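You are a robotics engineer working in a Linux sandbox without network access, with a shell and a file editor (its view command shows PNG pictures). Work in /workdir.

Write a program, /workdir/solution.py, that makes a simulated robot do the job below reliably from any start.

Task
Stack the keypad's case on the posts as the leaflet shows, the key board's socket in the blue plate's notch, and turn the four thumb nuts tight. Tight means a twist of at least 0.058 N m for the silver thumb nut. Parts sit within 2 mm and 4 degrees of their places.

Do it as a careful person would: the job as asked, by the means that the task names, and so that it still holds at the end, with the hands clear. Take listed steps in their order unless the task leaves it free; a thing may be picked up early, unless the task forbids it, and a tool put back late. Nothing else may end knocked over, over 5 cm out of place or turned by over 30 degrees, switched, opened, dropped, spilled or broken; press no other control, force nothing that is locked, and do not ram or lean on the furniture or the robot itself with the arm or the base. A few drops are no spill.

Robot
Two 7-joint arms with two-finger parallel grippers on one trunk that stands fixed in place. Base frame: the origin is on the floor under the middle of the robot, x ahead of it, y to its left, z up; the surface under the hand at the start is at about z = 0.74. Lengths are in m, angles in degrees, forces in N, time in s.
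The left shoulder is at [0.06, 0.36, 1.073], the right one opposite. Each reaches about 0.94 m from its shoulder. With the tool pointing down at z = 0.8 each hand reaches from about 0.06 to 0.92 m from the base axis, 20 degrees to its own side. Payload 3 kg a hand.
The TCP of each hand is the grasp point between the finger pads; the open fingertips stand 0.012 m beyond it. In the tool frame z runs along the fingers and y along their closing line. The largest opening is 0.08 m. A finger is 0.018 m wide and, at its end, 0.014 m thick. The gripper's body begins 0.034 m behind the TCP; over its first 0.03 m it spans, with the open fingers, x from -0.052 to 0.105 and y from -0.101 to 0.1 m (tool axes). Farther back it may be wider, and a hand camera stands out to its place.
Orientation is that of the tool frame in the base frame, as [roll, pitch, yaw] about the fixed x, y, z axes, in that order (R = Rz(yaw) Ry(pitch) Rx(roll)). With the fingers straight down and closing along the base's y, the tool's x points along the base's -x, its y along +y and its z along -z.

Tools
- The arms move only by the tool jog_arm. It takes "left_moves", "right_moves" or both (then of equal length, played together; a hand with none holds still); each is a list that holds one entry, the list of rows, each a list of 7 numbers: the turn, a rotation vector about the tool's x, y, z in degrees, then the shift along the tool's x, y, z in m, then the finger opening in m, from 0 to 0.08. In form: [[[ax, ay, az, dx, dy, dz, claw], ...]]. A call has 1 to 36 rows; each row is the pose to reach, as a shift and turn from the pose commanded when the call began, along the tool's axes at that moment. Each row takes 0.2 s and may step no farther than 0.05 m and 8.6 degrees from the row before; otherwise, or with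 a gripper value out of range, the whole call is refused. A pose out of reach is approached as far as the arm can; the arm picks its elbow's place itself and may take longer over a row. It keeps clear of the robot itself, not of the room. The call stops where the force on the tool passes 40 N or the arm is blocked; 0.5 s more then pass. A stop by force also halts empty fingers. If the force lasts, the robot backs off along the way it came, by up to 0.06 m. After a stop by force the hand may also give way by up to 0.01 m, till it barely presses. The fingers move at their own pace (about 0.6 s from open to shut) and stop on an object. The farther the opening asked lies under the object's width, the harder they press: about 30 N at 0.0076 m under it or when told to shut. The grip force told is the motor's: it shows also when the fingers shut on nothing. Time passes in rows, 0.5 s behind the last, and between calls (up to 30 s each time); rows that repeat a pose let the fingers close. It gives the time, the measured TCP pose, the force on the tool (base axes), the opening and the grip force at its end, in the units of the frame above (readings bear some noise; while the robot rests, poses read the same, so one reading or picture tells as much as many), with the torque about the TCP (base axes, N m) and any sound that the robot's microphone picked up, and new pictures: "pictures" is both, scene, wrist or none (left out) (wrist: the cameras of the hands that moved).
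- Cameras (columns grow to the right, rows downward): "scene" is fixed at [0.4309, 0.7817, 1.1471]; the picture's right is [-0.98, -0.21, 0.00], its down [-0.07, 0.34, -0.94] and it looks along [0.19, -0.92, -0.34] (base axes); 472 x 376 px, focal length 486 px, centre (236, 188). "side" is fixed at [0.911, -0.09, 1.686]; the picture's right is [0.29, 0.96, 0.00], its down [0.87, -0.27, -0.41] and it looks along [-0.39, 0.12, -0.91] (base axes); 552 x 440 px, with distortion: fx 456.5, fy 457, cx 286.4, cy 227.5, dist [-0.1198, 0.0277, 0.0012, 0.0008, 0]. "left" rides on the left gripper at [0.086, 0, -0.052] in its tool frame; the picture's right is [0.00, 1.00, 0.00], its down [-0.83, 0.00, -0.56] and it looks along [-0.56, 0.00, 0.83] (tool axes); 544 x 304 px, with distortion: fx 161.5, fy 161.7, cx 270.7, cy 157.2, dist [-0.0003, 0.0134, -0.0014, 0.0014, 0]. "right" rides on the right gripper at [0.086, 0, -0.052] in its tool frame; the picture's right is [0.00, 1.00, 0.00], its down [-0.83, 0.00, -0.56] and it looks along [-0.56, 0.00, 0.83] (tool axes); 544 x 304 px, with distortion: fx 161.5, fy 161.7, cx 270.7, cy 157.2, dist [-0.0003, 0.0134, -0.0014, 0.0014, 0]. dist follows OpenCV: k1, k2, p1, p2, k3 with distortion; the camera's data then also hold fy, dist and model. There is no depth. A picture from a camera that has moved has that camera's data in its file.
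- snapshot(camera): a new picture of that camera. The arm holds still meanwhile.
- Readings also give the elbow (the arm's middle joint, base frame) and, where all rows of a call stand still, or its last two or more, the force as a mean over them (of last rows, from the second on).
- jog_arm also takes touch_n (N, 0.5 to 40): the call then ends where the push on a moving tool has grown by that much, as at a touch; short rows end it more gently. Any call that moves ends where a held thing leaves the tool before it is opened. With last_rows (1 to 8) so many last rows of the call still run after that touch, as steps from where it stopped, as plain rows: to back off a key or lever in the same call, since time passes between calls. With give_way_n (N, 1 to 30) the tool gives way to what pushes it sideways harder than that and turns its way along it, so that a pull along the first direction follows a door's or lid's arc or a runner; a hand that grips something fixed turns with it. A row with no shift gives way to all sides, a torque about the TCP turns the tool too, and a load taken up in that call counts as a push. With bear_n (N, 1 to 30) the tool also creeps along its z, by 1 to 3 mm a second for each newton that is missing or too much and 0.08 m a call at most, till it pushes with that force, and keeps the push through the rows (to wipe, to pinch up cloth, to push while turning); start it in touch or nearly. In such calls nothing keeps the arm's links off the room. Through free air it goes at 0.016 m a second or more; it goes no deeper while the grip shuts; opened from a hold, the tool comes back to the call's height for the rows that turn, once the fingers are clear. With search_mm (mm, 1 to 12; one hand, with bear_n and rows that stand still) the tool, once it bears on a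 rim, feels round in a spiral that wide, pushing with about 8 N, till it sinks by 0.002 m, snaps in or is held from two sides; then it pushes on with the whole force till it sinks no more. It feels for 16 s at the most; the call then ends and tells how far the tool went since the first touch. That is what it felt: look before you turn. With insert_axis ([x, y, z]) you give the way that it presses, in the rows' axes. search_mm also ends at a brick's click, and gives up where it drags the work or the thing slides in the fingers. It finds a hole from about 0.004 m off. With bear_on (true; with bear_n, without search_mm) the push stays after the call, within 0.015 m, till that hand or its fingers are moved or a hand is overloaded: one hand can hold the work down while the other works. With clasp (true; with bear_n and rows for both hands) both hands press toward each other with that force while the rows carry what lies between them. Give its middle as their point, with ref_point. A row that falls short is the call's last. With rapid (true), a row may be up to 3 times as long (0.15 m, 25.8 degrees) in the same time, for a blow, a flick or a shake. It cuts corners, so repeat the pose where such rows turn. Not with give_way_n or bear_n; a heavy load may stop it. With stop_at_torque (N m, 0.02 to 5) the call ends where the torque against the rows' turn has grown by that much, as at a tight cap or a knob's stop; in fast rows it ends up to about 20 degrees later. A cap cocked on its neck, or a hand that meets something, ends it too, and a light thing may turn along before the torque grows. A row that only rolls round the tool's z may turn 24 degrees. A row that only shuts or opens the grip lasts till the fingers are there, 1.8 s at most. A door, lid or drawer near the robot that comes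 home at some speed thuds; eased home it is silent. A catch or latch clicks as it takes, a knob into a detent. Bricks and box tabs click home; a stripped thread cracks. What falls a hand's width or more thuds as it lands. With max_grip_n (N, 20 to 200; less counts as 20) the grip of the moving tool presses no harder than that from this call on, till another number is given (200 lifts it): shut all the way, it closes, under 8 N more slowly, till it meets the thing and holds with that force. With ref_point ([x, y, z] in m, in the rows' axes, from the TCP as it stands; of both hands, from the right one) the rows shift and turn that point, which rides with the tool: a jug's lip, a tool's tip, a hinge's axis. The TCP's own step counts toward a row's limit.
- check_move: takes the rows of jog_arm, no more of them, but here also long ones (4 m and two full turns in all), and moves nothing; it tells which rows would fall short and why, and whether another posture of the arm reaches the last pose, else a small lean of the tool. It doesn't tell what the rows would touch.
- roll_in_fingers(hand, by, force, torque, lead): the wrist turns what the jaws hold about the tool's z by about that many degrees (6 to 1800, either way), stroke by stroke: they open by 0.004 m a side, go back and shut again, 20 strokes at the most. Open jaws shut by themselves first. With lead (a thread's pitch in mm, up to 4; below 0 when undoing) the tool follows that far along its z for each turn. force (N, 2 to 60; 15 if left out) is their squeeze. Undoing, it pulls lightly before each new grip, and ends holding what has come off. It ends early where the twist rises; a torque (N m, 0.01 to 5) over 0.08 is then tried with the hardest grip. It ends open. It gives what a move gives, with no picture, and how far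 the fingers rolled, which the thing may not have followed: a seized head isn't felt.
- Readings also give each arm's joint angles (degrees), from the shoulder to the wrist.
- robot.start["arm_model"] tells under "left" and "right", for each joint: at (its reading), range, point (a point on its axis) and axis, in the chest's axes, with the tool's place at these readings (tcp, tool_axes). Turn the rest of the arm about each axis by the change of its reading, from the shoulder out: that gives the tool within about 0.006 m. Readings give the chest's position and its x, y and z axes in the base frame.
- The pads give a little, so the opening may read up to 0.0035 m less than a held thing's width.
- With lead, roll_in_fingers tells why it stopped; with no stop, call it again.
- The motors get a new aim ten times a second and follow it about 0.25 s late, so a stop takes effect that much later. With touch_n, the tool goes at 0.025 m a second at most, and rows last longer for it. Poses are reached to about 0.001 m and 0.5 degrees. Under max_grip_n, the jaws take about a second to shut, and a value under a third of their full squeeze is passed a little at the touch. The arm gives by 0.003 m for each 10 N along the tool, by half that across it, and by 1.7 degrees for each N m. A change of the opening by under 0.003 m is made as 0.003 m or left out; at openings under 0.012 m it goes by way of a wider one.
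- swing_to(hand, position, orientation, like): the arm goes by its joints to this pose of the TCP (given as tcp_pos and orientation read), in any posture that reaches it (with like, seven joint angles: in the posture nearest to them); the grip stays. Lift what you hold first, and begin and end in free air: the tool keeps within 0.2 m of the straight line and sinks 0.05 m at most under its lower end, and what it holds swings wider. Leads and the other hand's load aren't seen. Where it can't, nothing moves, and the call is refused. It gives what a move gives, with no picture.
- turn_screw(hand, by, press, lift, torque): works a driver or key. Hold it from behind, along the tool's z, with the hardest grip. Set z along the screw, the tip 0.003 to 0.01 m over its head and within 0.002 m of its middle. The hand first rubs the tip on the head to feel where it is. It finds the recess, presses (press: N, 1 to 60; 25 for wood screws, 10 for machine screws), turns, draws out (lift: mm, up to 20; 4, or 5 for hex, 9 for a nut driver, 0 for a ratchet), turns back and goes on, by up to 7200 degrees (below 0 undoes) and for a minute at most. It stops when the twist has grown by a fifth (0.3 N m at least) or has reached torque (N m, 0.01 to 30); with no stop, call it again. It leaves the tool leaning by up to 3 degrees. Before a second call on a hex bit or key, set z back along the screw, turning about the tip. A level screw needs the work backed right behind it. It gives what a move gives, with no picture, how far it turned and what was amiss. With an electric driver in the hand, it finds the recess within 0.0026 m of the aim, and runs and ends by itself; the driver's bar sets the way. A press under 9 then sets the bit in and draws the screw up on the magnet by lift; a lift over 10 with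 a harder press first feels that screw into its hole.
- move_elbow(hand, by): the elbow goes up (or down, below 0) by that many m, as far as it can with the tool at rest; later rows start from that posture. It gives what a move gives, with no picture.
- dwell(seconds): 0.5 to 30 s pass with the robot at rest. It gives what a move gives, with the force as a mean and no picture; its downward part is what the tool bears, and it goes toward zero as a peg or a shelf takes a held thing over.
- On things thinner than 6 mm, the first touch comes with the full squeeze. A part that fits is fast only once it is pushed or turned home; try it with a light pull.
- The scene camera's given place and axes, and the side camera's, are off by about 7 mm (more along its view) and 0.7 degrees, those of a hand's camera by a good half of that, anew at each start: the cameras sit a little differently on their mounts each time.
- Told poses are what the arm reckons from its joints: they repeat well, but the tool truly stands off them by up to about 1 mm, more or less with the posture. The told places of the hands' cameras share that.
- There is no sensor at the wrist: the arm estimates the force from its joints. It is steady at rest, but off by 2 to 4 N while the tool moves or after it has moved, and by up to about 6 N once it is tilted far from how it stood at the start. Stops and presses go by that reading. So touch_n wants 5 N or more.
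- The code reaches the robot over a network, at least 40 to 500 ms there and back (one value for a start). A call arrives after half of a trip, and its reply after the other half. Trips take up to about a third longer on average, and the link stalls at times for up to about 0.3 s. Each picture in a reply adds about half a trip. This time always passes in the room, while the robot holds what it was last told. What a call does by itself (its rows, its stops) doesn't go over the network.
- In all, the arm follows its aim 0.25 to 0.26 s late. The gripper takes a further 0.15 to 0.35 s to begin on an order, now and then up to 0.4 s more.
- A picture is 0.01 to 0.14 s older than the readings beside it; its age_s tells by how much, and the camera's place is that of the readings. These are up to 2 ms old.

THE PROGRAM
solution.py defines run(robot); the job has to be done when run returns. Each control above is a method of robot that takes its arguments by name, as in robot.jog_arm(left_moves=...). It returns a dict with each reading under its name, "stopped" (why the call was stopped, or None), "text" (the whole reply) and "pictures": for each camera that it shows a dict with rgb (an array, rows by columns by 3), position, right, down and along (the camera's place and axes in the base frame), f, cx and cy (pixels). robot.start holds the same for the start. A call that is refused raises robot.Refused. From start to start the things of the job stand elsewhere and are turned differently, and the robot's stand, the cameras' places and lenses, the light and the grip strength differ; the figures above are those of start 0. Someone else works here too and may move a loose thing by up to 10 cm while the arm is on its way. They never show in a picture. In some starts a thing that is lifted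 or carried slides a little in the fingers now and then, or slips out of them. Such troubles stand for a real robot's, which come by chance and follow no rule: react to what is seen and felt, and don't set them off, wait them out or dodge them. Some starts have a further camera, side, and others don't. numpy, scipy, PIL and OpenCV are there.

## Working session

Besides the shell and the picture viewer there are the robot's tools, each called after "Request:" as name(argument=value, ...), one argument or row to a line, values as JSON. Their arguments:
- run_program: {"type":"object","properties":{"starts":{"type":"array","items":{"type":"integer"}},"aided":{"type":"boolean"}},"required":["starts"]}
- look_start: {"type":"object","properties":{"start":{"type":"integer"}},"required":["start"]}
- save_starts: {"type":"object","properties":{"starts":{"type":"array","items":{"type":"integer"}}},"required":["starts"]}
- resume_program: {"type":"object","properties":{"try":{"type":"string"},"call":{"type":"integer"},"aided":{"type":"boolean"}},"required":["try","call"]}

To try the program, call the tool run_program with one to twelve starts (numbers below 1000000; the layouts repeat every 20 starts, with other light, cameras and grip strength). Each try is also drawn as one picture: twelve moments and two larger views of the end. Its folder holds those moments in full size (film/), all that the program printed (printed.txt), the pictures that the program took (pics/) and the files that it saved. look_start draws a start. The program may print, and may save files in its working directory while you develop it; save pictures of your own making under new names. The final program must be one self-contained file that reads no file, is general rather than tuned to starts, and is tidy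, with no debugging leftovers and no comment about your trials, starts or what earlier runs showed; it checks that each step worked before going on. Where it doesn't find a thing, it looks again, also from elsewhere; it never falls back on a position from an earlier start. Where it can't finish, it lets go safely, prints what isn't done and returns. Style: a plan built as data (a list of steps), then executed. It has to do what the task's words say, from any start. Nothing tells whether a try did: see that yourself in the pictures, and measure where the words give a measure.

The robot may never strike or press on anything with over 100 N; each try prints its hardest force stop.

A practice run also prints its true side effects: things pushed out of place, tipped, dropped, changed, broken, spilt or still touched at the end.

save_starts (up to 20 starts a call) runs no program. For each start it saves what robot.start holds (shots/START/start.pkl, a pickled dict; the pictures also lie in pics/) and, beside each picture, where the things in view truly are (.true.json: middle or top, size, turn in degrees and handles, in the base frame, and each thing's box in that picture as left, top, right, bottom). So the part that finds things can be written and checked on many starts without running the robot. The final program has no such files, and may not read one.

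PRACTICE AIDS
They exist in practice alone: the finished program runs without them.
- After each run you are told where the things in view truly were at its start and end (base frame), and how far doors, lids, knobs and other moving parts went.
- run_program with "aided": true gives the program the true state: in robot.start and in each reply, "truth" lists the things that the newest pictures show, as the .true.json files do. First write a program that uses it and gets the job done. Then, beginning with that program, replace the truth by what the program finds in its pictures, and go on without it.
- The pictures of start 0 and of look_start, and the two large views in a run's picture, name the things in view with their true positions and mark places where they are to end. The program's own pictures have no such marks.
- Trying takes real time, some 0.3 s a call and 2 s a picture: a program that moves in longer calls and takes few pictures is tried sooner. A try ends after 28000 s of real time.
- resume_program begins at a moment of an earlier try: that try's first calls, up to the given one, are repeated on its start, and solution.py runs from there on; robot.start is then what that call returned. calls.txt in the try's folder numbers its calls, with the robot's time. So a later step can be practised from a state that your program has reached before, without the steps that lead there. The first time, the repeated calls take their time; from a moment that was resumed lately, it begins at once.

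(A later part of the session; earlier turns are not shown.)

Request:
run_program(
  starts=[80,82,83,84,86,88,91,92,93,94,95,96],
  aided=true,
)

```text
start 80: the program ran to its end; ended at 1810 s after 580 calls; force stops 0; side effects: none; picture: runs/025_start80/film.png
truly, at the start (base frame, m): purple case plate middle [0.668, 0.231, 0.758], turned -90.0 degrees; blue case plate middle [0.752, -0.231, 0.758], turned -90.0 degrees; white key board middle [0.752, 0.089, 0.768], turned -90.0 degrees; teal case plate middle [0.584, -0.231, 0.758], turned -90.0 degrees; green case plate middle [0.752, 0.231, 0.758], turned -90.0 degrees; yellow case plate middle [0.752, -0.089, 0.758], turned -90.0 degrees; orange case plate middle [0.584, 0.231, 0.758], turned -90.0 degrees; red case plate middle [0.668, -0.231, 0.758], turned -90.0 degrees; grey foam pad middle [0.584, 0.104, 0.758], turned -90.0 degrees; silver thumb nut middle [0.668, 0.082, 0.756], turned 19.0 degrees; silver thumb nut middle [0.62, -0.027, 0.756], turned -92.0 degrees; silver thumb nut middle [0.617, -0.097, 0.756], turned -152.0 degrees; silver thumb nut middle [0.728, 0.006, 0.756], turned 136.0 degrees; brass bottom plate middle [0.668, 0.0, 0.767], turned -90.0 degrees; black kit board middle [0.668, 0.0, 0.749], turned -90.0 degrees; green plug middle [0.634, 0.585, 0.745], turned -90.0 degrees
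truly, at the end (base frame, m): purple case plate middle [0.668, -0.001, 0.758], turned -90.0 degrees; blue case plate middle [0.668, -0.001, 0.76], turned -90.0 degrees; white key board middle [0.668, 0.0, 0.772], turned -90.0 degrees; teal case plate middle [0.668, 0.0, 0.765], turned -90.0 degrees; green case plate middle [0.668, 0.0, 0.768], turned -90.0 degrees; yellow case plate middle [0.668, 0.0, 0.77], turned -90.0 degrees; orange case plate middle [0.668, 0.0, 0.773], turned -90.0 degrees; red case plate middle [0.668, 0.0, 0.776], turned -90.0 degrees; grey foam pad middle [0.668, -0.001, 0.758], turned -92.0 degrees; silver thumb nut middle [0.648, -0.049, 0.784], turned 178.0 degrees; silver thumb nut middle [0.648, 0.049, 0.784], turned -172.0 degrees; silver thumb nut middle [0.688, 0.049, 0.785], turned -169.0 degrees; silver thumb nut middle [0.688, -0.049, 0.785], turned 7.0 degrees; green cable middle [0.538, 0.635, 0.743]; green plug middle [0.634, 0.585, 0.745], turned -90.0 degrees; second keyboard half middle [0.748, 0.637, 0.761], turned -90.0 degrees
Trouble, trying to stack the red plate: the right hand did not arrive: it is 5 mm and 0 degrees off
Done: the case is stacked and its four nuts are tight.

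start 82: the program ran to its end; ended at 1620 s after 514 calls; force stops 0; side effects: none; picture: runs/025_start82/film.png
truly, at the start (base frame, m): purple case plate middle [0.718, 0.181, 0.758], turned -90.0 degrees; blue case plate middle [0.802, -0.281, 0.758], turned -90.0 degrees; white key board middle [0.802, 0.039, 0.768], turned -90.0 degrees; teal case plate middle [0.634, -0.281, 0.758], turned -90.0 degrees; green case plate middle [0.802, 0.181, 0.758], turned -90.0 degrees; yellow case plate middle [0.802, -0.139, 0.758], turned -90.0 degrees; orange case plate middle [0.634, 0.181, 0.758], turned -90.0 degrees; red case plate middle [0.718, -0.281, 0.758], turned -90.0 degrees; grey foam pad middle [0.634, 0.054, 0.758], turned -90.0 degrees; silver thumb nut middle [0.724, 0.036, 0.756], turned -88.0 degrees; silver thumb nut middle [0.652, -0.006, 0.756], turned -110.0 degrees; silver thumb nut middle [0.611, -0.013, 0.756], turned 68.0 degrees; silver thumb nut middle [0.679, -0.168, 0.756], turned 130.0 degrees; green plug middle [0.684, 0.535, 0.745], turned -90.0 degrees; brass bottom plate middle [0.718, -0.05, 0.767], turned -90.0 degrees; black kit board middle [0.718, -0.05, 0.749], turned -90.0 degrees
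truly, at the end (base frame, m): purple case plate middle [0.717, -0.051, 0.758], turned -90.0 degrees; blue case plate middle [0.717, -0.05, 0.76], turned -90.0 degrees; white key board middle [0.718, -0.05, 0.772], turned -90.0 degrees; teal case plate middle [0.717, -0.05, 0.765], turned -90.0 degrees; green case plate middle [0.718, -0.05, 0.768], turned -90.0 degrees; yellow case plate middle [0.718, -0.05, 0.771], turned -90.0 degrees; orange case plate middle [0.718, -0.05, 0.774], turned -90.0 degrees; red case plate middle [0.718, -0.05, 0.776], turned -90.0 degrees; grey foam pad middle [0.718, -0.05, 0.758], turned -91.0 degrees; silver thumb nut middle [0.697, -0.099, 0.784], turned 129.0 degrees; silver thumb nut middle [0.698, -0.001, 0.784], turned 179.0 degrees; silver thumb nut middle [0.737, -0.099, 0.785], turned 84.0 degrees; silver thumb nut middle [0.738, -0.001, 0.785], turned 131.0 degrees; green cable middle [0.588, 0.585, 0.743]
Done: the case is stacked and its four nuts are tight.

start 83: the program ran to its end; ended at 1835 s after 572 calls; force stops 0; side effects: none; picture: runs/025_start83/film.png
truly, at the start (base frame, m): purple case plate middle [0.718, 0.331, 0.758], turned -90.0 degrees; blue case plate middle [0.802, -0.131, 0.758], turned -90.0 degrees; white key board middle [0.758, 0.214, 0.765], turned 178.0 degrees; teal case plate middle [0.634, -0.131, 0.758], turned -90.0 degrees; green case plate middle [0.802, 0.331, 0.758], turned -90.0 degrees; yellow case plate middle [0.802, 0.011, 0.758], turned -90.0 degrees; orange case plate middle [0.634, 0.331, 0.758], turned -90.0 degrees; red case plate middle [0.718, -0.131, 0.758], turned -90.0 degrees; grey foam pad middle [0.634, 0.204, 0.758],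 turned -90.0 degrees; silver thumb nut middle [0.67, 0.186, 0.756], turned -101.0 degrees; silver thumb nut middle [0.658, 0.07, 0.756], turned -111.0 degrees; silver thumb nut middle [0.672, -0.008, 0.756], turned 100.0 degrees; silver thumb nut middle [0.586, 0.218, 0.748], turned 85.0 degrees; brass bottom plate middle [0.718, 0.1, 0.767], turned -90.0 degrees; black kit board middle [0.718, 0.1, 0.749], turned -90.0 degrees
truly, at the end (base frame, m): purple case plate middle [0.717, 0.099, 0.758], turned -90.0 degrees; blue case plate middle [0.717, 0.1, 0.76], turned -90.0 degrees; white key board middle [0.718, 0.1, 0.772], turned -90.0 degrees; teal case plate middle [0.718, 0.1, 0.765], turned -90.0 degrees; green case plate middle [0.717, 0.1, 0.768], turned -90.0 degrees; yellow case plate middle [0.717, 0.1, 0.771], turned -90.0 degrees; orange case plate middle [0.717, 0.1, 0.774], turned -90.0 degrees; red case plate middle [0.717, 0.1, 0.776], turned -90.0 degrees; grey foam pad middle [0.717, 0.099, 0.758], turned -91.0 degrees; silver thumb nut middle [0.737, 0.051, 0.785], turned -121.0 degrees; silver thumb nut middle [0.738, 0.149, 0.785], turned -120.0 degrees; silver thumb nut middle [0.698, 0.149, 0.784], turned -49.0 degrees; silver thumb nut middle [0.697, 0.051, 0.784], turned 94.0 degrees; green cable middle [0.588, 0.735, 0.743]; green plug middle [0.684, 0.685, 0.745], turned -90.0 degrees
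Done: the case is stacked and its four nuts are tight.

start 84: the program ran to its end; ended at 1701 s after 595 calls; force stops 0; side effects: none; picture: runs/025_start84/film.png
truly, at the start (base frame, m): purple case plate middle [0.718, 0.131, 0.758], turned -90.0 degrees; blue case plate middle [0.802, -0.331, 0.758], turned -90.0 degrees; white key board middle [0.802, -0.011, 0.768], turned -90.0 degrees; teal case plate middle [0.634, -0.331, 0.758], turned -90.0 degrees; green case plate middle [0.802, 0.131, 0.758], turned -90.0 degrees; yellow case plate middle [0.802, -0.189, 0.758], turned -90.0 degrees; orange case plate middle [0.634, 0.131, 0.758], turned -90.0 degrees; red case plate middle [0.718, -0.331, 0.758], turned -90.0 degrees; grey foam pad middle [0.634, 0.004, 0.758], turned -90.0 degrees; silver thumb nut middle [0.614, -0.107, 0.756], turned -38.0 degrees; silver thumb nut middle [0.703, -0.001, 0.756], turned 172.0 degrees; silver thumb nut middle [0.624, -0.18, 0.756], turned -112.0 degrees; silver thumb nut middle [0.711, -0.197, 0.756], turned 170.0 degrees; green plug middle [0.684, 0.485, 0.745], turned -90.0 degrees; green cable middle [0.588, 0.535, 0.743]; second keyboard half middle [0.798, 0.537, 0.761], turned -90.0 degrees
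truly, at the end (base frame, m): purple case plate middle [0.718, -0.101, 0.758], turned -90.0 degrees; blue case plate middle [0.719, -0.101, 0.76], turned -90.0 degrees; white key board middle [0.719, -0.101, 0.772], turned -90.0 degrees; teal case plate middle [0.719, -0.101, 0.764], turned -90.0 degrees; green case plate middle [0.718, -0.101, 0.767], turned -90.0 degrees; yellow case plate middle [0.719, -0.101, 0.77], turned -90.0 degrees; orange case plate middle [0.718, -0.101, 0.773], turned -90.0 degrees; red case plate middle [0.719, -0.1, 0.776], turned -90.0 degrees; grey foam pad middle [0.719, -0.101, 0.758], turned -90.0 degrees; silver thumb nut middle [0.738, -0.051, 0.785], turned -107.0 degrees; silver thumb nut middle [0.698, -0.149, 0.784], turned -120.0 degrees; silver thumb nut middle [0.698, -0.051, 0.784], turned 165.0 degrees; silver thumb nut middle [0.738, -0.149, 0.785], turned 63.0 degrees; green cable middle [0.588, 0.535, 0.743]
Trouble, trying to stack the foam pad: the fingers closed to 20.5 mm at the foam pad
Trouble, trying to stack the key board: the key board does not go onto the posts
Done: the case is stacked and its four nuts are tight.

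start 86: the program ran to its end; ended at 1732 s after 545 calls; force stops 0; side effects: none; picture: runs/025_start86/film.png
truly, at the start (base frame, m): purple case plate middle [0.568, 0.231, 0.758], turned -90.0 degrees; blue case plate middle [0.652, -0.231, 0.758], turned -90.0 degrees; white key board middle [0.652, 0.089, 0.768], turned -90.0 degrees; teal case plate middle [0.484, -0.231, 0.758], turned -90.0 degrees; green case plate middle [0.652, 0.231, 0.758], turned -90.0 degrees; yellow case plate middle [0.652, -0.089, 0.758], turned -90.0 degrees; orange case plate middle [0.484, 0.231, 0.758], turned -90.0 degrees; red case plate middle [0.568, -0.231, 0.758], turned -90.0 degrees; grey foam pad middle [0.484, 0.104, 0.758], turned -90.0 degrees; silver thumb nut middle [0.512, -0.046, 0.756], turned 77.0 degrees; silver thumb nut middle [0.545, 0.089, 0.756], turned 13.0 degrees; silver thumb nut middle [0.546, -0.133, 0.756], turned -85.0 degrees; silver thumb nut middle [0.553, -0.098, 0.756], turned 18.0 degrees; leaflet middle [0.823, -0.057, 0.873], turned -96.0 degrees; brass bottom plate middle [0.568, 0.0, 0.767], turned -90.0 degrees; black kit board middle [0.568, 0.0, 0.749], turned -90.0 degrees
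truly, at the end (base frame, m): purple case plate middle [0.568, 0.0, 0.758], turned -90.0 degrees; blue case plate middle [0.568, 0.0, 0.76], turned -90.0 degrees; white key board middle [0.568, 0.0, 0.772], turned -90.0 degrees; teal case plate middle [0.568, -0.001, 0.765], turned -90.0 degrees; green case plate middle [0.568, -0.001, 0.767], turned -90.0 degrees; yellow case plate middle [0.568, 0.0, 0.77], turned -90.0 degrees; orange case plate middle [0.568, -0.001, 0.773], turned -90.0 degrees; red case plate middle [0.568, -0.001, 0.776], turned -90.0 degrees; grey foam pad middle [0.567, 0.0, 0.758], turned -90.0 degrees; silver thumb nut middle [0.548, -0.049, 0.784], turned -105.0 degrees; silver thumb nut middle [0.548, 0.049, 0.784], turned -72.0 degrees; silver thumb nut middle [0.588, 0.049, 0.785], turned -141.0 degrees; silver thumb nut middle [0.588, -0.049, 0.785], turned -11.0 degrees; brass bottom plate middle [0.568, 0.0, 0.767], turned -90.0 degrees; black kit board middle [0.568, 0.0, 0.749], turned -90.0 degrees; leaflet middle [0.827, -0.057, 0.873], turned -95.0 degrees
Trouble, trying to stack the yellow plate: the left hand did not arrive: stopped in row 3 (left hand): the held thing left the tool; the commanded pos
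Trouble, trying to stack the yellow plate: the left hand did not arrive: stopped in row 4 (left hand): the held thing left the tool; the commanded pos
Trouble, trying to put on nut 4 and turn it tight: the right hand did not arrive: it is 19 mm and 125 degrees off
Trouble, trying to put on nut 4 and turn it tight: the right hand did not arrive: it is 17 mm and 140 degrees off
Trouble, trying to put on nut 4 and turn it tight: the right hand did not arrive: it is 17 mm and 140 degrees off
Trouble, trying to put on nut 4 and turn it tight: the right hand did not arrive: it is 17 mm and 140 degrees off
Trouble, trying to put on nut 4 and turn it tight: the right hand did not arrive: it is 17 mm and 140 degrees off
Trouble, trying to put on nut 4 and turn it tight: the right hand did not arrive: it is 17 mm and 140 degrees off
Trouble, trying to put on nut 4 and turn it tight: the right hand did not arrive: it is 17 mm and 140 degrees off
Not done: put on nut 4 and turn it tight; take the hands clear

start 88: the program ran to its end; ended at 1573 s after 529 calls; force stops 1, the hardest at 40 N; side effects: none; picture: runs/025_start88/film.png
truly, at the start (base frame, m): purple case plate middle [0.668, 0.231, 0.758], turned -90.0 degrees; blue case plate middle [0.752, -0.231, 0.758], turned -90.0 degrees; white key board middle [0.706, 0.117, 0.765], turned 6.0 degrees; teal case plate middle [0.584, -0.231, 0.758], turned -90.0 degrees; green case plate middle [0.752, 0.231, 0.758], turned -90.0 degrees; yellow case plate middle [0.752, -0.089, 0.758], turned -90.0 degrees; orange case plate middle [0.584, 0.231, 0.758], turned -90.0 degrees; red case plate middle [0.668, -0.231, 0.758], turned -90.0 degrees; grey foam pad middle [0.584, 0.104, 0.758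], turned -90.0 degrees; silver thumb nut middle [0.584, 0.007, 0.756], turned 139.0 degrees; silver thumb nut middle [0.584, -0.028, 0.756], turned -90.0 degrees; silver thumb nut middle [0.63, -0.121, 0.756], turned -13.0 degrees; silver thumb nut middle [0.672, -0.116, 0.756], turned 11.0 degrees; brass bottom plate middle [0.668, 0.0, 0.767], turned -90.0 degrees; black kit board middle [0.668, 0.0, 0.749], turned -90.0 degrees
truly, at the end (base frame, m): purple case plate middle [0.667, 0.0, 0.758], turned -90.0 degrees; blue case plate middle [0.667, 0.0, 0.76], turned -90.0 degrees; white key board middle [0.667, 0.0, 0.772], turned -90.0 degrees; teal case plate middle [0.667, 0.0, 0.765], turned -90.0 degrees; green case plate middle [0.667, 0.0, 0.768], turned -90.0 degrees; yellow case plate middle [0.667, 0.0, 0.771], turned -90.0 degrees; orange case plate middle [0.667, 0.0, 0.774], turned -90.0 degrees; red case plate middle [0.667, 0.0, 0.777], turned -90.0 degrees; grey foam pad middle [0.666, 0.001, 0.758], turned -90.0 degrees; silver thumb nut middle [0.647, -0.049, 0.784], turned 21.0 degrees; silver thumb nut middle [0.648, 0.049, 0.785], turned -154.0 degrees; silver thumb nut middle [0.687, -0.049, 0.785], turned 16.0 degrees; silver thumb nut middle [0.688, 0.049, 0.785], turned -108.0 degrees; green cable middle [0.538, 0.635, 0.743]; green plug middle [0.634, 0.585, 0.745], turned -90.0 degrees; second keyboard half middle [0.748, 0.637, 0.761], turned -90.0 degrees
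Trouble, trying to put on nut 3 and turn it tight: the thumb nut has left the fingers
Done: the case is stacked and its four nuts are tight.

start 91: the program ran to its end; ended at 1916 s after 628 calls; force stops 0; side effects: none; picture: runs/025_start91/film.png
truly, at the start (base frame, m): purple case plate middle [0.718, 0.281, 0.758], turned -90.0 degrees; blue case plate middle [0.802, -0.181, 0.758], turned -90.0 degrees; white key board middle [0.802, 0.139, 0.768], turned -90.0 degrees; teal case plate middle [0.634, -0.181, 0.758], turned -90.0 degrees; green case plate middle [0.802, 0.281, 0.758], turned -90.0 degrees; yellow case plate middle [0.802, -0.039, 0.758], turned -90.0 degrees; orange case plate middle [0.634, 0.281, 0.758], turned -90.0 degrees; red case plate middle [0.718, -0.181, 0.758], turned -90.0 degrees; grey foam pad middle [0.634, 0.154, 0.758], turned -90.0 degrees; silver thumb nut middle [0.675, 0.137, 0.756], turned -47.0 degrees; silver thumb nut middle [0.634, 0.022, 0.756], turned -90.0 degrees; silver thumb nut middle [0.611, 0.096, 0.756], turned -179.0 degrees; silver thumb nut middle [0.664, -0.07, 0.756], turned 24.0 degrees; brass bottom plate middle [0.718, 0.05, 0.767], turned -90.0 degrees; black kit board middle [0.718, 0.05, 0.749], turned -90.0 degrees
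truly, at the end (base frame, m): purple case plate middle [0.718, 0.054, 0.76], turned -90.0 degrees; blue case plate middle [0.718, 0.054, 0.762], turned -90.0 degrees; white key board middle [0.718, 0.054, 0.774], turned -90.0 degrees; teal case plate middle [0.718, 0.054, 0.767], turned -91.0 degrees; green case plate middle [0.718, 0.054, 0.769], turned -91.0 degrees; yellow case plate middle [0.718, 0.054, 0.772], turned -91.0 degrees; orange case plate middle [0.718, 0.054, 0.775], turned -90.0 degrees; red case plate middle [0.718, 0.054, 0.778], turned -91.0 degrees; grey foam pad middle [0.717, 0.053, 0.76], turned -90.0 degrees; silver thumb nut middle [0.738, 0.102, 0.788], turned -100.0 degrees; silver thumb nut middle [0.698, 0.103, 0.788], turned -116.0 degrees; silver thumb nut middle [0.611, 0.096, 0.756], turned -179.0 degrees; silver thumb nut middle [0.738, 0.004, 0.785], turned -128.0 degrees; brass bottom plate middle [0.718, 0.054, 0.769], turned -91.0 degrees; black kit board middle [0.718, 0.05, 0.749], turned -90.0 degrees; leaflet middle [0.96, 0.156, 0.873], turned -90.0 degrees
Trouble, trying to stack the green plate: the fingers met something on their way down round the green plate
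Trouble, trying to put on nut 3 and turn it tight: the thumb nut has not come down on the case
Trouble, trying to put on nut 3 and turn it tight: the thumb nut has not come down on the case
Trouble, trying to put on nut 3 and turn it tight: the thumb nut has not come down on the case
Trouble, trying to put on nut 3 and turn it tight: the thumb nut has not come down on the case
Trouble, trying to put on nut 3 and turn it tight: the thumb nut has not come down on the case
Trouble, trying to put on nut 3 and turn it tight: the thumb nut has not come down on the case
Trouble, trying to put on nut 3 and turn it tight: the thumb nut has not come down on the case
Not done: put on nut 3 and turn it tight; put on nut 4 and turn it tight; take the hands clear

start 92: the program ran to its end; ended at 1635 s after 537 calls; force stops 0; side effects: none; picture: runs/025_start92/film.png
truly, at the start (base frame, m): purple case plate middle [0.518, 0.181, 0.758], turned -90.0 degrees; blue case plate middle [0.602, -0.281, 0.758], turned -90.0 degrees; white key board middle [0.643, 0.038, 0.759], turned 90.0 degrees; teal case plate middle [0.434, -0.281, 0.758], turned -90.0 degrees; green case plate middle [0.602, 0.181, 0.758], turned -90.0 degrees; yellow case plate middle [0.602, -0.139, 0.758], turned -90.0 degrees; orange case plate middle [0.434, 0.181, 0.758], turned -90.0 degrees; red case plate middle [0.518, -0.281, 0.758], turned -90.0 degrees; grey foam pad middle [0.434, 0.054, 0.758], turned -90.0 degrees; silver thumb nut middle [0.424, -0.07, 0.756], turned 20.0 degrees; silver thumb nut middle [0.514, 0.081, 0.756], turned -177.0 degrees; silver thumb nut middle [0.542, 0.037, 0.756], turned 87.0 degrees; silver thumb nut middle [0.531, -0.186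, 0.756], turned -178.0 degrees; brass bottom plate middle [0.518, -0.05, 0.767], turned -90.0 degrees; black kit board middle [0.518, -0.05, 0.749], turned -90.0 degrees; leaflet middle [0.787, -0.076, 0.873], turned -88.0 degrees
truly, at the end (base frame, m): purple case plate middle [0.518, -0.05, 0.758], turned -90.0 degrees; blue case plate middle [0.518, -0.05, 0.76], turned -90.0 degrees; white key board middle [0.518, -0.05, 0.772], turned -90.0 degrees; teal case plate middle [0.518, -0.05, 0.765], turned -90.0 degrees; green case plate middle [0.518, -0.05, 0.768], turned -90.0 degrees; yellow case plate middle [0.518, -0.05, 0.771], turned -90.0 degrees; orange case plate middle [0.518, -0.05, 0.774], turned -90.0 degrees; red case plate middle [0.518, -0.05, 0.777], turned -90.0 degrees; grey foam pad middle [0.52, -0.051, 0.758], turned -90.0 degrees; silver thumb nut middle [0.498, -0.001, 0.785], turned -86.0 degrees; silver thumb nut middle [0.498, -0.099, 0.785], turned -7.0 degrees; silver thumb nut middle [0.538, -0.099, 0.785], turned 116.0 degrees; silver thumb nut middle [0.538, -0.001, 0.785], turned -161.0 degrees; green cable middle [0.388, 0.585, 0.743]
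Trouble, trying to stack the key board: the key board is no longer where it was
Done: the case is stacked and its four nuts are tight.

start 93: the program ran to its end; ended at 1762 s after 521 calls; force stops 0; side effects: none; picture: runs/025_start93/film.png
truly, at the start (base frame, m): purple case plate middle [0.618, 0.181, 0.758], turned -90.0 degrees; blue case plate middle [0.702, -0.281, 0.758], turned -90.0 degrees; white key board middle [0.702, 0.039, 0.768], turned -90.0 degrees; teal case plate middle [0.534, -0.281, 0.758], turned -90.0 degrees; green case plate middle [0.702, 0.181, 0.758], turned -90.0 degrees; yellow case plate middle [0.702, -0.139, 0.758], turned -90.0 degrees; orange case plate middle [0.534, 0.181, 0.758], turned -90.0 degrees; red case plate middle [0.618, -0.281, 0.758], turned -90.0 degrees; grey foam pad middle [0.534, 0.054, 0.758], turned -90.0 degrees; silver thumb nut middle [0.576, 0.049, 0.756], turned 82.0 degrees; silver thumb nut middle [0.52, -0.006, 0.756], turned 41.0 degrees; silver thumb nut middle [0.626, -0.161, 0.756], turned -115.0 degrees; silver thumb nut middle [0.566, -0.129, 0.756], turned 94.0 degrees; brass bottom plate middle [0.618, -0.05, 0.767], turned -90.0 degrees; black kit board middle [0.618, -0.05, 0.749], turned -90.0 degrees; leaflet middle [0.875, 0.0, 0.873], turned -96.0 degrees
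truly, at the end (base frame, m): purple case plate middle [0.618, -0.05, 0.758], turned -90.0 degrees; blue case plate middle [0.618, -0.05, 0.76], turned -90.0 degrees; white key board middle [0.618, -0.051, 0.772], turned -90.0 degrees; teal case plate middle [0.618, -0.05, 0.765], turned -90.0 degrees; green case plate middle [0.618, -0.05, 0.768], turned -90.0 degrees; yellow case plate middle [0.618, -0.05, 0.771], turned -90.0 degrees; orange case plate middle [0.618, -0.05, 0.773], turned -90.0 degrees; red case plate middle [0.618, -0.051, 0.776], turned -90.0 degrees; grey foam pad middle [0.619, -0.05, 0.758], turned -90.0 degrees; silver thumb nut middle [0.638, -0.099, 0.785], turned 105.0 degrees; silver thumb nut middle [0.638, -0.001, 0.785], turned -2.0 degrees; silver thumb nut middle [0.598, -0.001, 0.784], turned 28.0 degrees; silver thumb nut middle [0.598, -0.099, 0.784], turned 154.0 degrees; green cable middle [0.488, 0.585, 0.743]; green plug middle [0.584, 0.535, 0.745], turned -90.0 degrees; green plug middle [0.584, 0.635, 0.745], turned -90.0 degrees
Trouble, trying to put on nut 2 and turn it tight: the thumb nut has left the fingers
Done: the case is stacked and its four nuts are tight.

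start 94: the program ran to its end; ended at 1640 s after 520 calls; force stops 0; side effects: none; picture: runs/025_start94/film.png
truly, at the start (base frame, m): purple case plate middle [0.518, 0.181, 0.758], turned -90.0 degrees; blue case plate middle [0.602, -0.281, 0.758], turned -90.0 degrees; white key board middle [0.611, 0.009, 0.767], turned 66.0 degrees; teal case plate middle [0.434, -0.281, 0.758], turned -90.0 degrees; green case plate middle [0.602, 0.181, 0.758], turned -90.0 degrees; yellow case plate middle [0.602, -0.139, 0.758], turned -90.0 degrees; orange case plate middle [0.434, 0.181, 0.758], turned -90.0 degrees; red case plate middle [0.518, -0.281, 0.758], turned -90.0 degrees; grey foam pad middle [0.434, 0.054, 0.758], turned -90.0 degrees; silver thumb nut middle [0.49, 0.059, 0.756], turned 59.0 degrees; silver thumb nut middle [0.434, -0.078, 0.756], turned -90.0 degrees; silver thumb nut middle [0.505, -0.186, 0.756], turned 152.0 degrees; silver thumb nut middle [0.52, -0.138, 0.756], turned -1.0 degrees; brass bottom plate middle [0.518, -0.05, 0.767], turned -90.0 degrees; leaflet middle [0.784, -0.025, 0.873], turned -91.0 degrees; black kit board middle [0.518, -0.05, 0.749], turned -90.0 degrees
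truly, at the end (base frame, m): purple case plate middle [0.518, -0.051, 0.758], turned -90.0 degrees; blue case plate middle [0.518, -0.05, 0.76], turned -90.0 degrees; white key board middle [0.518, -0.05, 0.772], turned -90.0 degrees; teal case plate middle [0.518, -0.051, 0.765], turned -90.0 degrees; green case plate middle [0.518, -0.05, 0.768], turned -90.0 degrees; yellow case plate middle [0.518, -0.05, 0.771], turned -90.0 degrees; orange case plate middle [0.518, -0.05, 0.774], turned -90.0 degrees; red case plate middle [0.518, -0.05, 0.776], turned -90.0 degrees; grey foam pad middle [0.518, -0.051, 0.758], turned -89.0 degrees; silver thumb nut middle [0.538, -0.099, 0.785], turned 131.0 degrees; silver thumb nut middle [0.498, -0.1, 0.784], turned 116.0 degrees; silver thumb nut middle [0.538, -0.001, 0.785], turned 12.0 degrees; silver thumb nut middle [0.498, -0.002, 0.784], turned -150.0 degrees; green cable middle [0.388, 0.585, 0.743]; second keyboard half middle [0.598, 0.587, 0.761], turned -90.0 degrees
Done: the case is stacked and its four nuts are tight.

start 95: the program ran to its end; ended at 2919 s after 1035 calls; force stops 0; side effects: none; picture: runs/025_start95/film.png
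truly, at the start (base frame, m): purple case plate middle [0.718, 0.281, 0.758], turned -90.0 degrees; blue case plate middle [0.802, -0.181, 0.758], turned -90.0 degrees; white key board middle [0.802, 0.139, 0.768], turned -90.0 degrees; teal case plate middle [0.634, -0.181, 0.758], turned -90.0 degrees; green case plate middle [0.802, 0.281, 0.758], turned -90.0 degrees; yellow case plate middle [0.802, -0.039, 0.758], turned -90.0 degrees; orange case plate middle [0.634, 0.281, 0.758], turned -90.0 degrees; red case plate middle [0.718, -0.181, 0.758], turned -90.0 degrees; grey foam pad middle [0.634, 0.154, 0.758], turned -90.0 degrees; silver thumb nut middle [0.623, 0.084, 0.756], turned 144.0 degrees; silver thumb nut middle [0.634, 0.022, 0.756], turned -90.0 degrees; silver thumb nut middle [0.663, -0.037, 0.756], turned -54.0 degrees; silver thumb nut middle [0.657, -0.097, 0.756], turned -41.0 degrees; brass bottom plate middle [0.718, 0.05, 0.767], turned -90.0 degrees; black kit board middle [0.718, 0.05, 0.749], turned -90.0 degrees; green plug middle [0.684, 0.635, 0.745], turned -90.0 degrees
truly, at the end (base frame, m): purple case plate middle [0.718, 0.05, 0.758], turned -90.0 degrees; blue case plate middle [0.718, 0.05, 0.76], turned -90.0 degrees; white key board middle [0.719, 0.049, 0.772], turned -90.0 degrees; teal case plate middle [0.718, 0.05, 0.765], turned -90.0 degrees; green case plate middle [0.718, 0.05, 0.768], turned -90.0 degrees; yellow case plate middle [0.718, 0.05, 0.771], turned -90.0 degrees; orange case plate middle [0.718, 0.05, 0.774], turned -90.0 degrees; red case plate middle [0.718, 0.05, 0.777], turned -90.0 degrees; grey foam pad middle [0.719, 0.05, 0.758], turned -91.0 degrees; silver thumb nut middle [0.699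, 0.099, 0.785], turned 146.0 degrees; silver thumb nut middle [0.698, 0.001, 0.784], turned -158.0 degrees; silver thumb nut middle [0.738, 0.001, 0.785], turned 53.0 degrees; silver thumb nut middle [0.739, 0.099, 0.785], turned -78.0 degrees
Trouble, trying to put on nut 2 and turn it tight: the right hand did not arrive: stopped in row 7 (right hand): the held thing left the tool; the com
Trouble, trying to put on nut 2 and turn it tight: the thumb nut does not come to stand on its collar
Trouble, trying to put on nut 2 and turn it tight: the thumb nut does not come to stand on its collar
Trouble, trying to put on nut 3 and turn it tight: the left hand did not arrive: stopped in row 5 (left hand): the held thing left the tool; the comma
Trouble, trying to put on nut 3 and turn it tight: the thumb nut does not come to stand on its collar
Trouble, trying to put on nut 4 and turn it tight: the left hand did not arrive: stopped in row 4 (left hand): the held thing left the tool; the comma
Done: the case is stacked and its four nuts are tight.

start 96: the program ran to its end; ended at 1755 s after 555 calls; force stops 0; side effects: none; picture: runs/025_start96/film.png
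truly, at the start (base frame, m): purple case plate middle [0.618, 0.231, 0.758], turned -90.0 degrees; blue case plate middle [0.702, -0.231, 0.758], turned -90.0 degrees; white key board middle [0.702, 0.089, 0.768], turned -90.0 degrees; teal case plate middle [0.534, -0.231, 0.758], turned -90.0 degrees; green case plate middle [0.702, 0.231, 0.758], turned -90.0 degrees; yellow case plate middle [0.702, -0.089, 0.758], turned -90.0 degrees; orange case plate middle [0.534, 0.231, 0.758], turned -90.0 degrees; red case plate middle [0.618, -0.231, 0.758], turned -90.0 degrees; grey foam pad middle [0.534, 0.104, 0.758], turned -90.0 degrees; silver thumb nut middle [0.513, 0.04, 0.756], turned 61.0 degrees; silver thumb nut middle [0.545, -0.005, 0.756], turned 5.0 degrees; silver thumb nut middle [0.556, -0.07, 0.756], turned -136.0 degrees; silver thumb nut middle [0.644, -0.131, 0.756], turned -62.0 degrees; brass bottom plate middle [0.618, 0.0, 0.767], turned -90.0 degrees; black kit board middle [0.618, 0.0, 0.749], turned -90.0 degrees; green plug middle [0.584, 0.585, 0.745], turned -90.0 degrees
truly, at the end (base frame, m): purple case plate middle [0.618, -0.001, 0.758], turned -90.0 degrees; blue case plate middle [0.618, 0.0, 0.76], turned -90.0 degrees; white key board middle [0.618, 0.0, 0.772], turned -90.0 degrees; teal case plate middle [0.618, -0.001, 0.765], turned -90.0 degrees; green case plate middle [0.618, -0.001, 0.768], turned -90.0 degrees; yellow case plate middle [0.618, -0.001, 0.771], turned -90.0 degrees; orange case plate middle [0.618, 0.0, 0.774], turned -90.0 degrees; red case plate middle [0.618, -0.001, 0.777], turned -90.0 degrees; grey foam pad middle [0.618, -0.001, 0.758], turned -89.0 degrees; silver thumb nut middle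 [0.638, -0.05, 0.785], turned -41.0 degrees; silver thumb nut middle [0.638, 0.048, 0.785], turned -40.0 degrees; silver thumb nut middle [0.598, -0.05, 0.784], turned 133.0 degrees; silver thumb nut middle [0.598, 0.048, 0.785], turned -26.0 degrees; green cable middle [0.488, 0.635, 0.743]
Trouble, trying to stack the purple plate: the left hand did not arrive: stopped in row 7 (left hand): the held thing left the tool; the commanded pos
Trouble, trying to put on nut 3 and turn it tight: the thumb nut has left the fingers
Done: the case is stacked and its four nuts are tight.
```

```bash
cd /workdir && ls runs | tail -30 && wc -l src/*.py && cat tmp/build.sh
```

```text
021_start60
021_start62
021_start63
021_start64
021_start66
021_start68
021_start71
021_start72
021_start73
021_start74
021_start77
021_start78
022_start68
023_start28
023_start48
023_start68
024_start28
024_start68
025_start80
025_start82
025_start83
025_start84
025_start86
025_start88
025_start91
025_start92
025_start93
025_start94
025_start95
025_start96
   95 src/a_base.py
  217 src/b_vision.py
  188 src/c_parts.py
  114 src/d_nuts.py
   98 src/e_hand.py
  108 src/f_bench.py
  107 src/g_grips.py
  463 src/h_job.py
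  160 src/i_nuts.py
   27 src/z_plan.py
 1577 total
#!/bin/bash
cd /workdir
cat src/*.py > solution.py
if [ "$1" != final ]; then cat tmp/debug.py "$@" >> solution.py; fi
python3 -c "import ast;ast.parse(open('solution.py').read())" && wc -l solution.py
```

```bash
cd /workdir && cat src/a_base.py src/e_hand.py src/z_plan.py
```

```text
from itertools import product

import cv2
import numpy as np
from scipy.spatial.transform import Rotation

MM = 0.001
UP = np.array([0.0, 0.0, 1.0])


class Trouble(Exception):
    """A step did not work; the message says what was seen or felt."""


# ---------------------------------------------------------------- poses (4 x 4 matrices)

def pose(position=(0, 0, 0), rotation=np.eye(3)):
    matrix = np.eye(4)
    matrix[:3, :3], matrix[:3, 3] = rotation, position
    return matrix


def shift(x=0.0, y=0.0, z=0.0):
    return pose((x, y, z))


def turn(axis, degrees):
    return pose(rotation=Rotation.from_euler(axis, degrees, degrees=True).as_matrix())


def twist(six):
    """A shift in m followed by a rotation vector in radians, as a pose."""
    return pose(six[:3], cv2.Rodrigues(np.asarray(six[3:6], float))[0])


def inverse(matrix):
    back = matrix[:3, :3].T
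    return pose(-back @ matrix[:3, 3], back)


def apply(matrix, points):
    return np.asarray(points) @ matrix[:3, :3].T + matrix[:3, 3]


def moved(matrix, position):
    return pose(position, matrix[:3, :3])


def raised(matrix, height):
    return shift(z=height) @ matrix


def unit(vectors):
    return vectors / (np.linalg.norm(vectors, axis=-1, keepdims=True) + 1e-12)


def wrap(degrees):
    return (degrees + 180) % 360 - 180


def heading(vector):
    return np.degrees(np.arctan2(vector[1], vector[0]))


def angle(a, b):
    return np.degrees(np.arccos(np.clip(unit(a) @ unit(b), -1, 1)))


def rotation_vector(matrix):
    return Rotation.from_matrix(matrix[:3, :3]).as_rotvec(degrees=True)


def between(a, b, share):
    step = inverse(a) @ b
    return a @ twist(share * np.r_[step[:3, 3], np.radians(rotation_vector(step))])


def gap(a, b):
    """Distance in m and angle in degrees between two poses."""
    return np.linalg.norm(a[:3, 3] - b[:3, 3]), np.linalg.norm(rotation_vector(inverse(a) @ b))


DOWN = turn("y", 180)


def tool_pose(position, yaw=0.0, pitch=0.0):
    """Fingers down; at yaw 0 the camera looks along +x, and a positive pitch raises the camera."""
    return pose(position) @ turn("z", yaw) @ turn("y", pitch) @ DOWN


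def yaw_and_lean(tool):
    """Splits a tool pose into its turn about the vertical and the lean that is left."""
    quaternion = Rotation.from_matrix((tool @ DOWN)[:3, :3]).as_quat()
    yaw = np.degrees(2 * np.arctan2(quaternion[2], quaternion[3]))
    return yaw, rotation_vector(tool @ DOWN @ turn("z", -yaw))


# ---------------------------------------------------------------- one arm

WRIST_LENGTH = 0.207


class Hand:
    """An arm with its gripper and camera. aim is the pose last commanded, tool the one last measured."""

    def __init__(self, robot, name):
        self.robot, self.name, self.side = robot, name, 1 if name == "left" else -1
        start = robot.start
        self.shoulder = np.array(start["chest position"]) + np.array(start["arm_model"][name]["point"][1]) @ start["chest axes"]
        self.rest = tool_pose((0.42, 0.48 * self.side, 1.0), -90 * self.side)
        self.read(start)
        self.aim, self.claw, self.mount = self.tool, 0.08, CAMERA_MOUNT
        self.load = self.held = self.taken_from = None

    def read(self, reply):
        rotation = Rotation.from_euler("xyz", reply[self.name + "_orientation"], degrees=True).as_matrix()
        self.tool = pose(reply[self.name + "_tcp_pos"], rotation)
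        self.width = reply[self.name + "_width"]
        self.squeeze = reply[self.name + "_finger_force"]
        self.elbow = np.array(reply[self.name + "_elbow"])
        return reply["stopped"]

    def middle_yaw(self, tool):
        """The yaw at which the wrist is in the middle of its range."""
        return heading(tool[:3, 3] - self.shoulder) - 57 * self.side

    def strain(self, tool):
        """Zero for a pose in easy reach, growing toward the limits of arm and wrist, infinite beyond them."""
        axis = tool[:3, 2]
        to_shoulder = self.shoulder - tool[:3, 3] + WRIST_LENGTH * axis
        stretch = np.hypot(np.linalg.norm(np.cross(to_shoulder, axis)) - 0.088, to_shoulder @ axis)
        winding = abs(wrap(yaw_and_lean(tool)[0] - self.middle_yaw(tool)))
        if not 0.2 < stretch < 0.709 or winding > 138:
            return np.inf
        return max(0, stretch - 0.66) / 0.015 + max(0, winding - 90) / 20 + stretch

    def line(self, start, goal, step):
        """Poses along a straight line; the hand turns the way that the wrist's range allows."""
        (yaw0, lean0), (yaw1, lean1) = yaw_and_lean(start), yaw_and_lean(goal)
        a, b = start[:3, 3], goal[:3, 3]
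        yaw0, yaw1 = (self.middle_yaw(p) + wrap(yaw - self.middle_yaw(p)) for p, yaw in ((start, yaw0), (goal, yaw1)))
        count = int(max(np.linalg.norm(b - a) / step, (abs(yaw1 - yaw0) + np.linalg.norm(lean1 - lean0)) / 7.5)) + 1
        return [twist(np.r_[a + t * (b - a), np.radians(lean0 + t * (lean1 - lean0))]) @ turn("z", yaw0 + t * (yaw1 - yaw0)) @ DOWN
                for t in np.arange(1, count + 1) / count]

    def play(self, poses, **options):
        """Runs the poses and tells why they were stopped, if they were."""
        for first in range(0, len(poses), 22):
            chunk = poses[first:first + 22]
            steps = [inverse(self.aim) @ p for p in chunk]
            rows = [[*map(float, rotation_vector(s)), *map(float, s[:3, 3]), float(self.claw)] for s in steps]
            stopped = self.read(self.robot.jog_arm(**{self.name + "_moves": [rows]}, **options))
            off, askew = gap(chunk[-1], self.tool)
            if not stopped and (off > 5 * MM or askew > 3):
                stopped = f"it is {off / MM:.0f} mm and {askew:.0f} degrees off"
            self.aim = between(chunk[-1], self.tool, 1 if stopped or off > 3 * MM else 0.7 if off > 1.2 * MM else 0.25)
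            if stopped:
                return stopped
        return None

    def follow(self, poses):
        """A move through free air, which has to arrive."""
        stopped = self.play(poses + poses[-1:])
        if stopped:
            raise Trouble(f"the {self.name} hand did not arrive: {stopped}")

    def go(self, goal, step=0.03):
        self.follow(self.line(self.aim, goal, step))

    def feel(self, goal, force=9, step=4 * MM):
        """Moves slowly, ending at a touch; tells how far from the goal the hand has ended."""
        self.play(self.line(self.aim, goal, step), touch_n=force)
        return gap(goal, self.tool)[0]

    def grip(self, opening):
        """Sets the fingers and waits for them; tells the opening reached."""
        self.claw = float(np.clip(opening, 0, 0.08))
        if self.play([self.aim] * 4):
            self.play([self.aim] * 4)
        return self.width

    def holds(self):
        return self.width > 2.4 * MM and (self.width > self.claw + 0.4 * MM or self.squeeze > 1.5)

    def keep_elbow_up(self):
        """Over many moves the elbow wanders sideways, until it would leave the arm no room."""
        reach = self.tool[:3, 3] - WRIST_LENGTH * self.tool[:3, 2] - self.shoulder
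        if angle(np.cross(reach, self.elbow - self.shoulder), np.cross(reach, UP)) > 25:
            self.read(self.robot.move_elbow(hand=self.name, by=0.3))
            self.aim = between(self.aim, self.tool, 1 if gap(self.aim, self.tool)[0] > 1.2 * MM else 0.25)

    def look(self):
        return View(self.robot.snapshot(camera=self.name)["pictures"][self.name], self)


PLAN = ([("find the kit", Job.find_kit),
         ("get the left hand ready", Job.prepare, 0),
         ("get the right hand ready", Job.prepare, 1),
         ("survey the parts", Job.survey)]
        + [(f"stack the {part.name}", Job.stack_part, part) for part in LAYERS if part is not BRASS]
        + [("measure the posts", Job.measure_posts)]
        + [(f"put on nut {number + 1} and turn it tight", Job.fasten, number) for number in range(len(POSTS))]
        + [("take the hands clear", Job.clear_hands)])
ATTEMPTS = 7


def run(robot):
    job = Job(robot)
    for number, (title, action, *arguments) in enumerate(PLAN):
        for job.attempt in range(ATTEMPTS):
            try:
                action(job, *arguments)
                break
            except Exception as trouble:    # whatever it is, the hands have to let go safely
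                print(f"Trouble, trying to {title}: {trouble}")
                job.recover()
        else:
            print("Not done:", "; ".join(step[0] for step in PLAN[number:]))
            return
    print("Done: the case is stacked and its four nuts are tight.")
```

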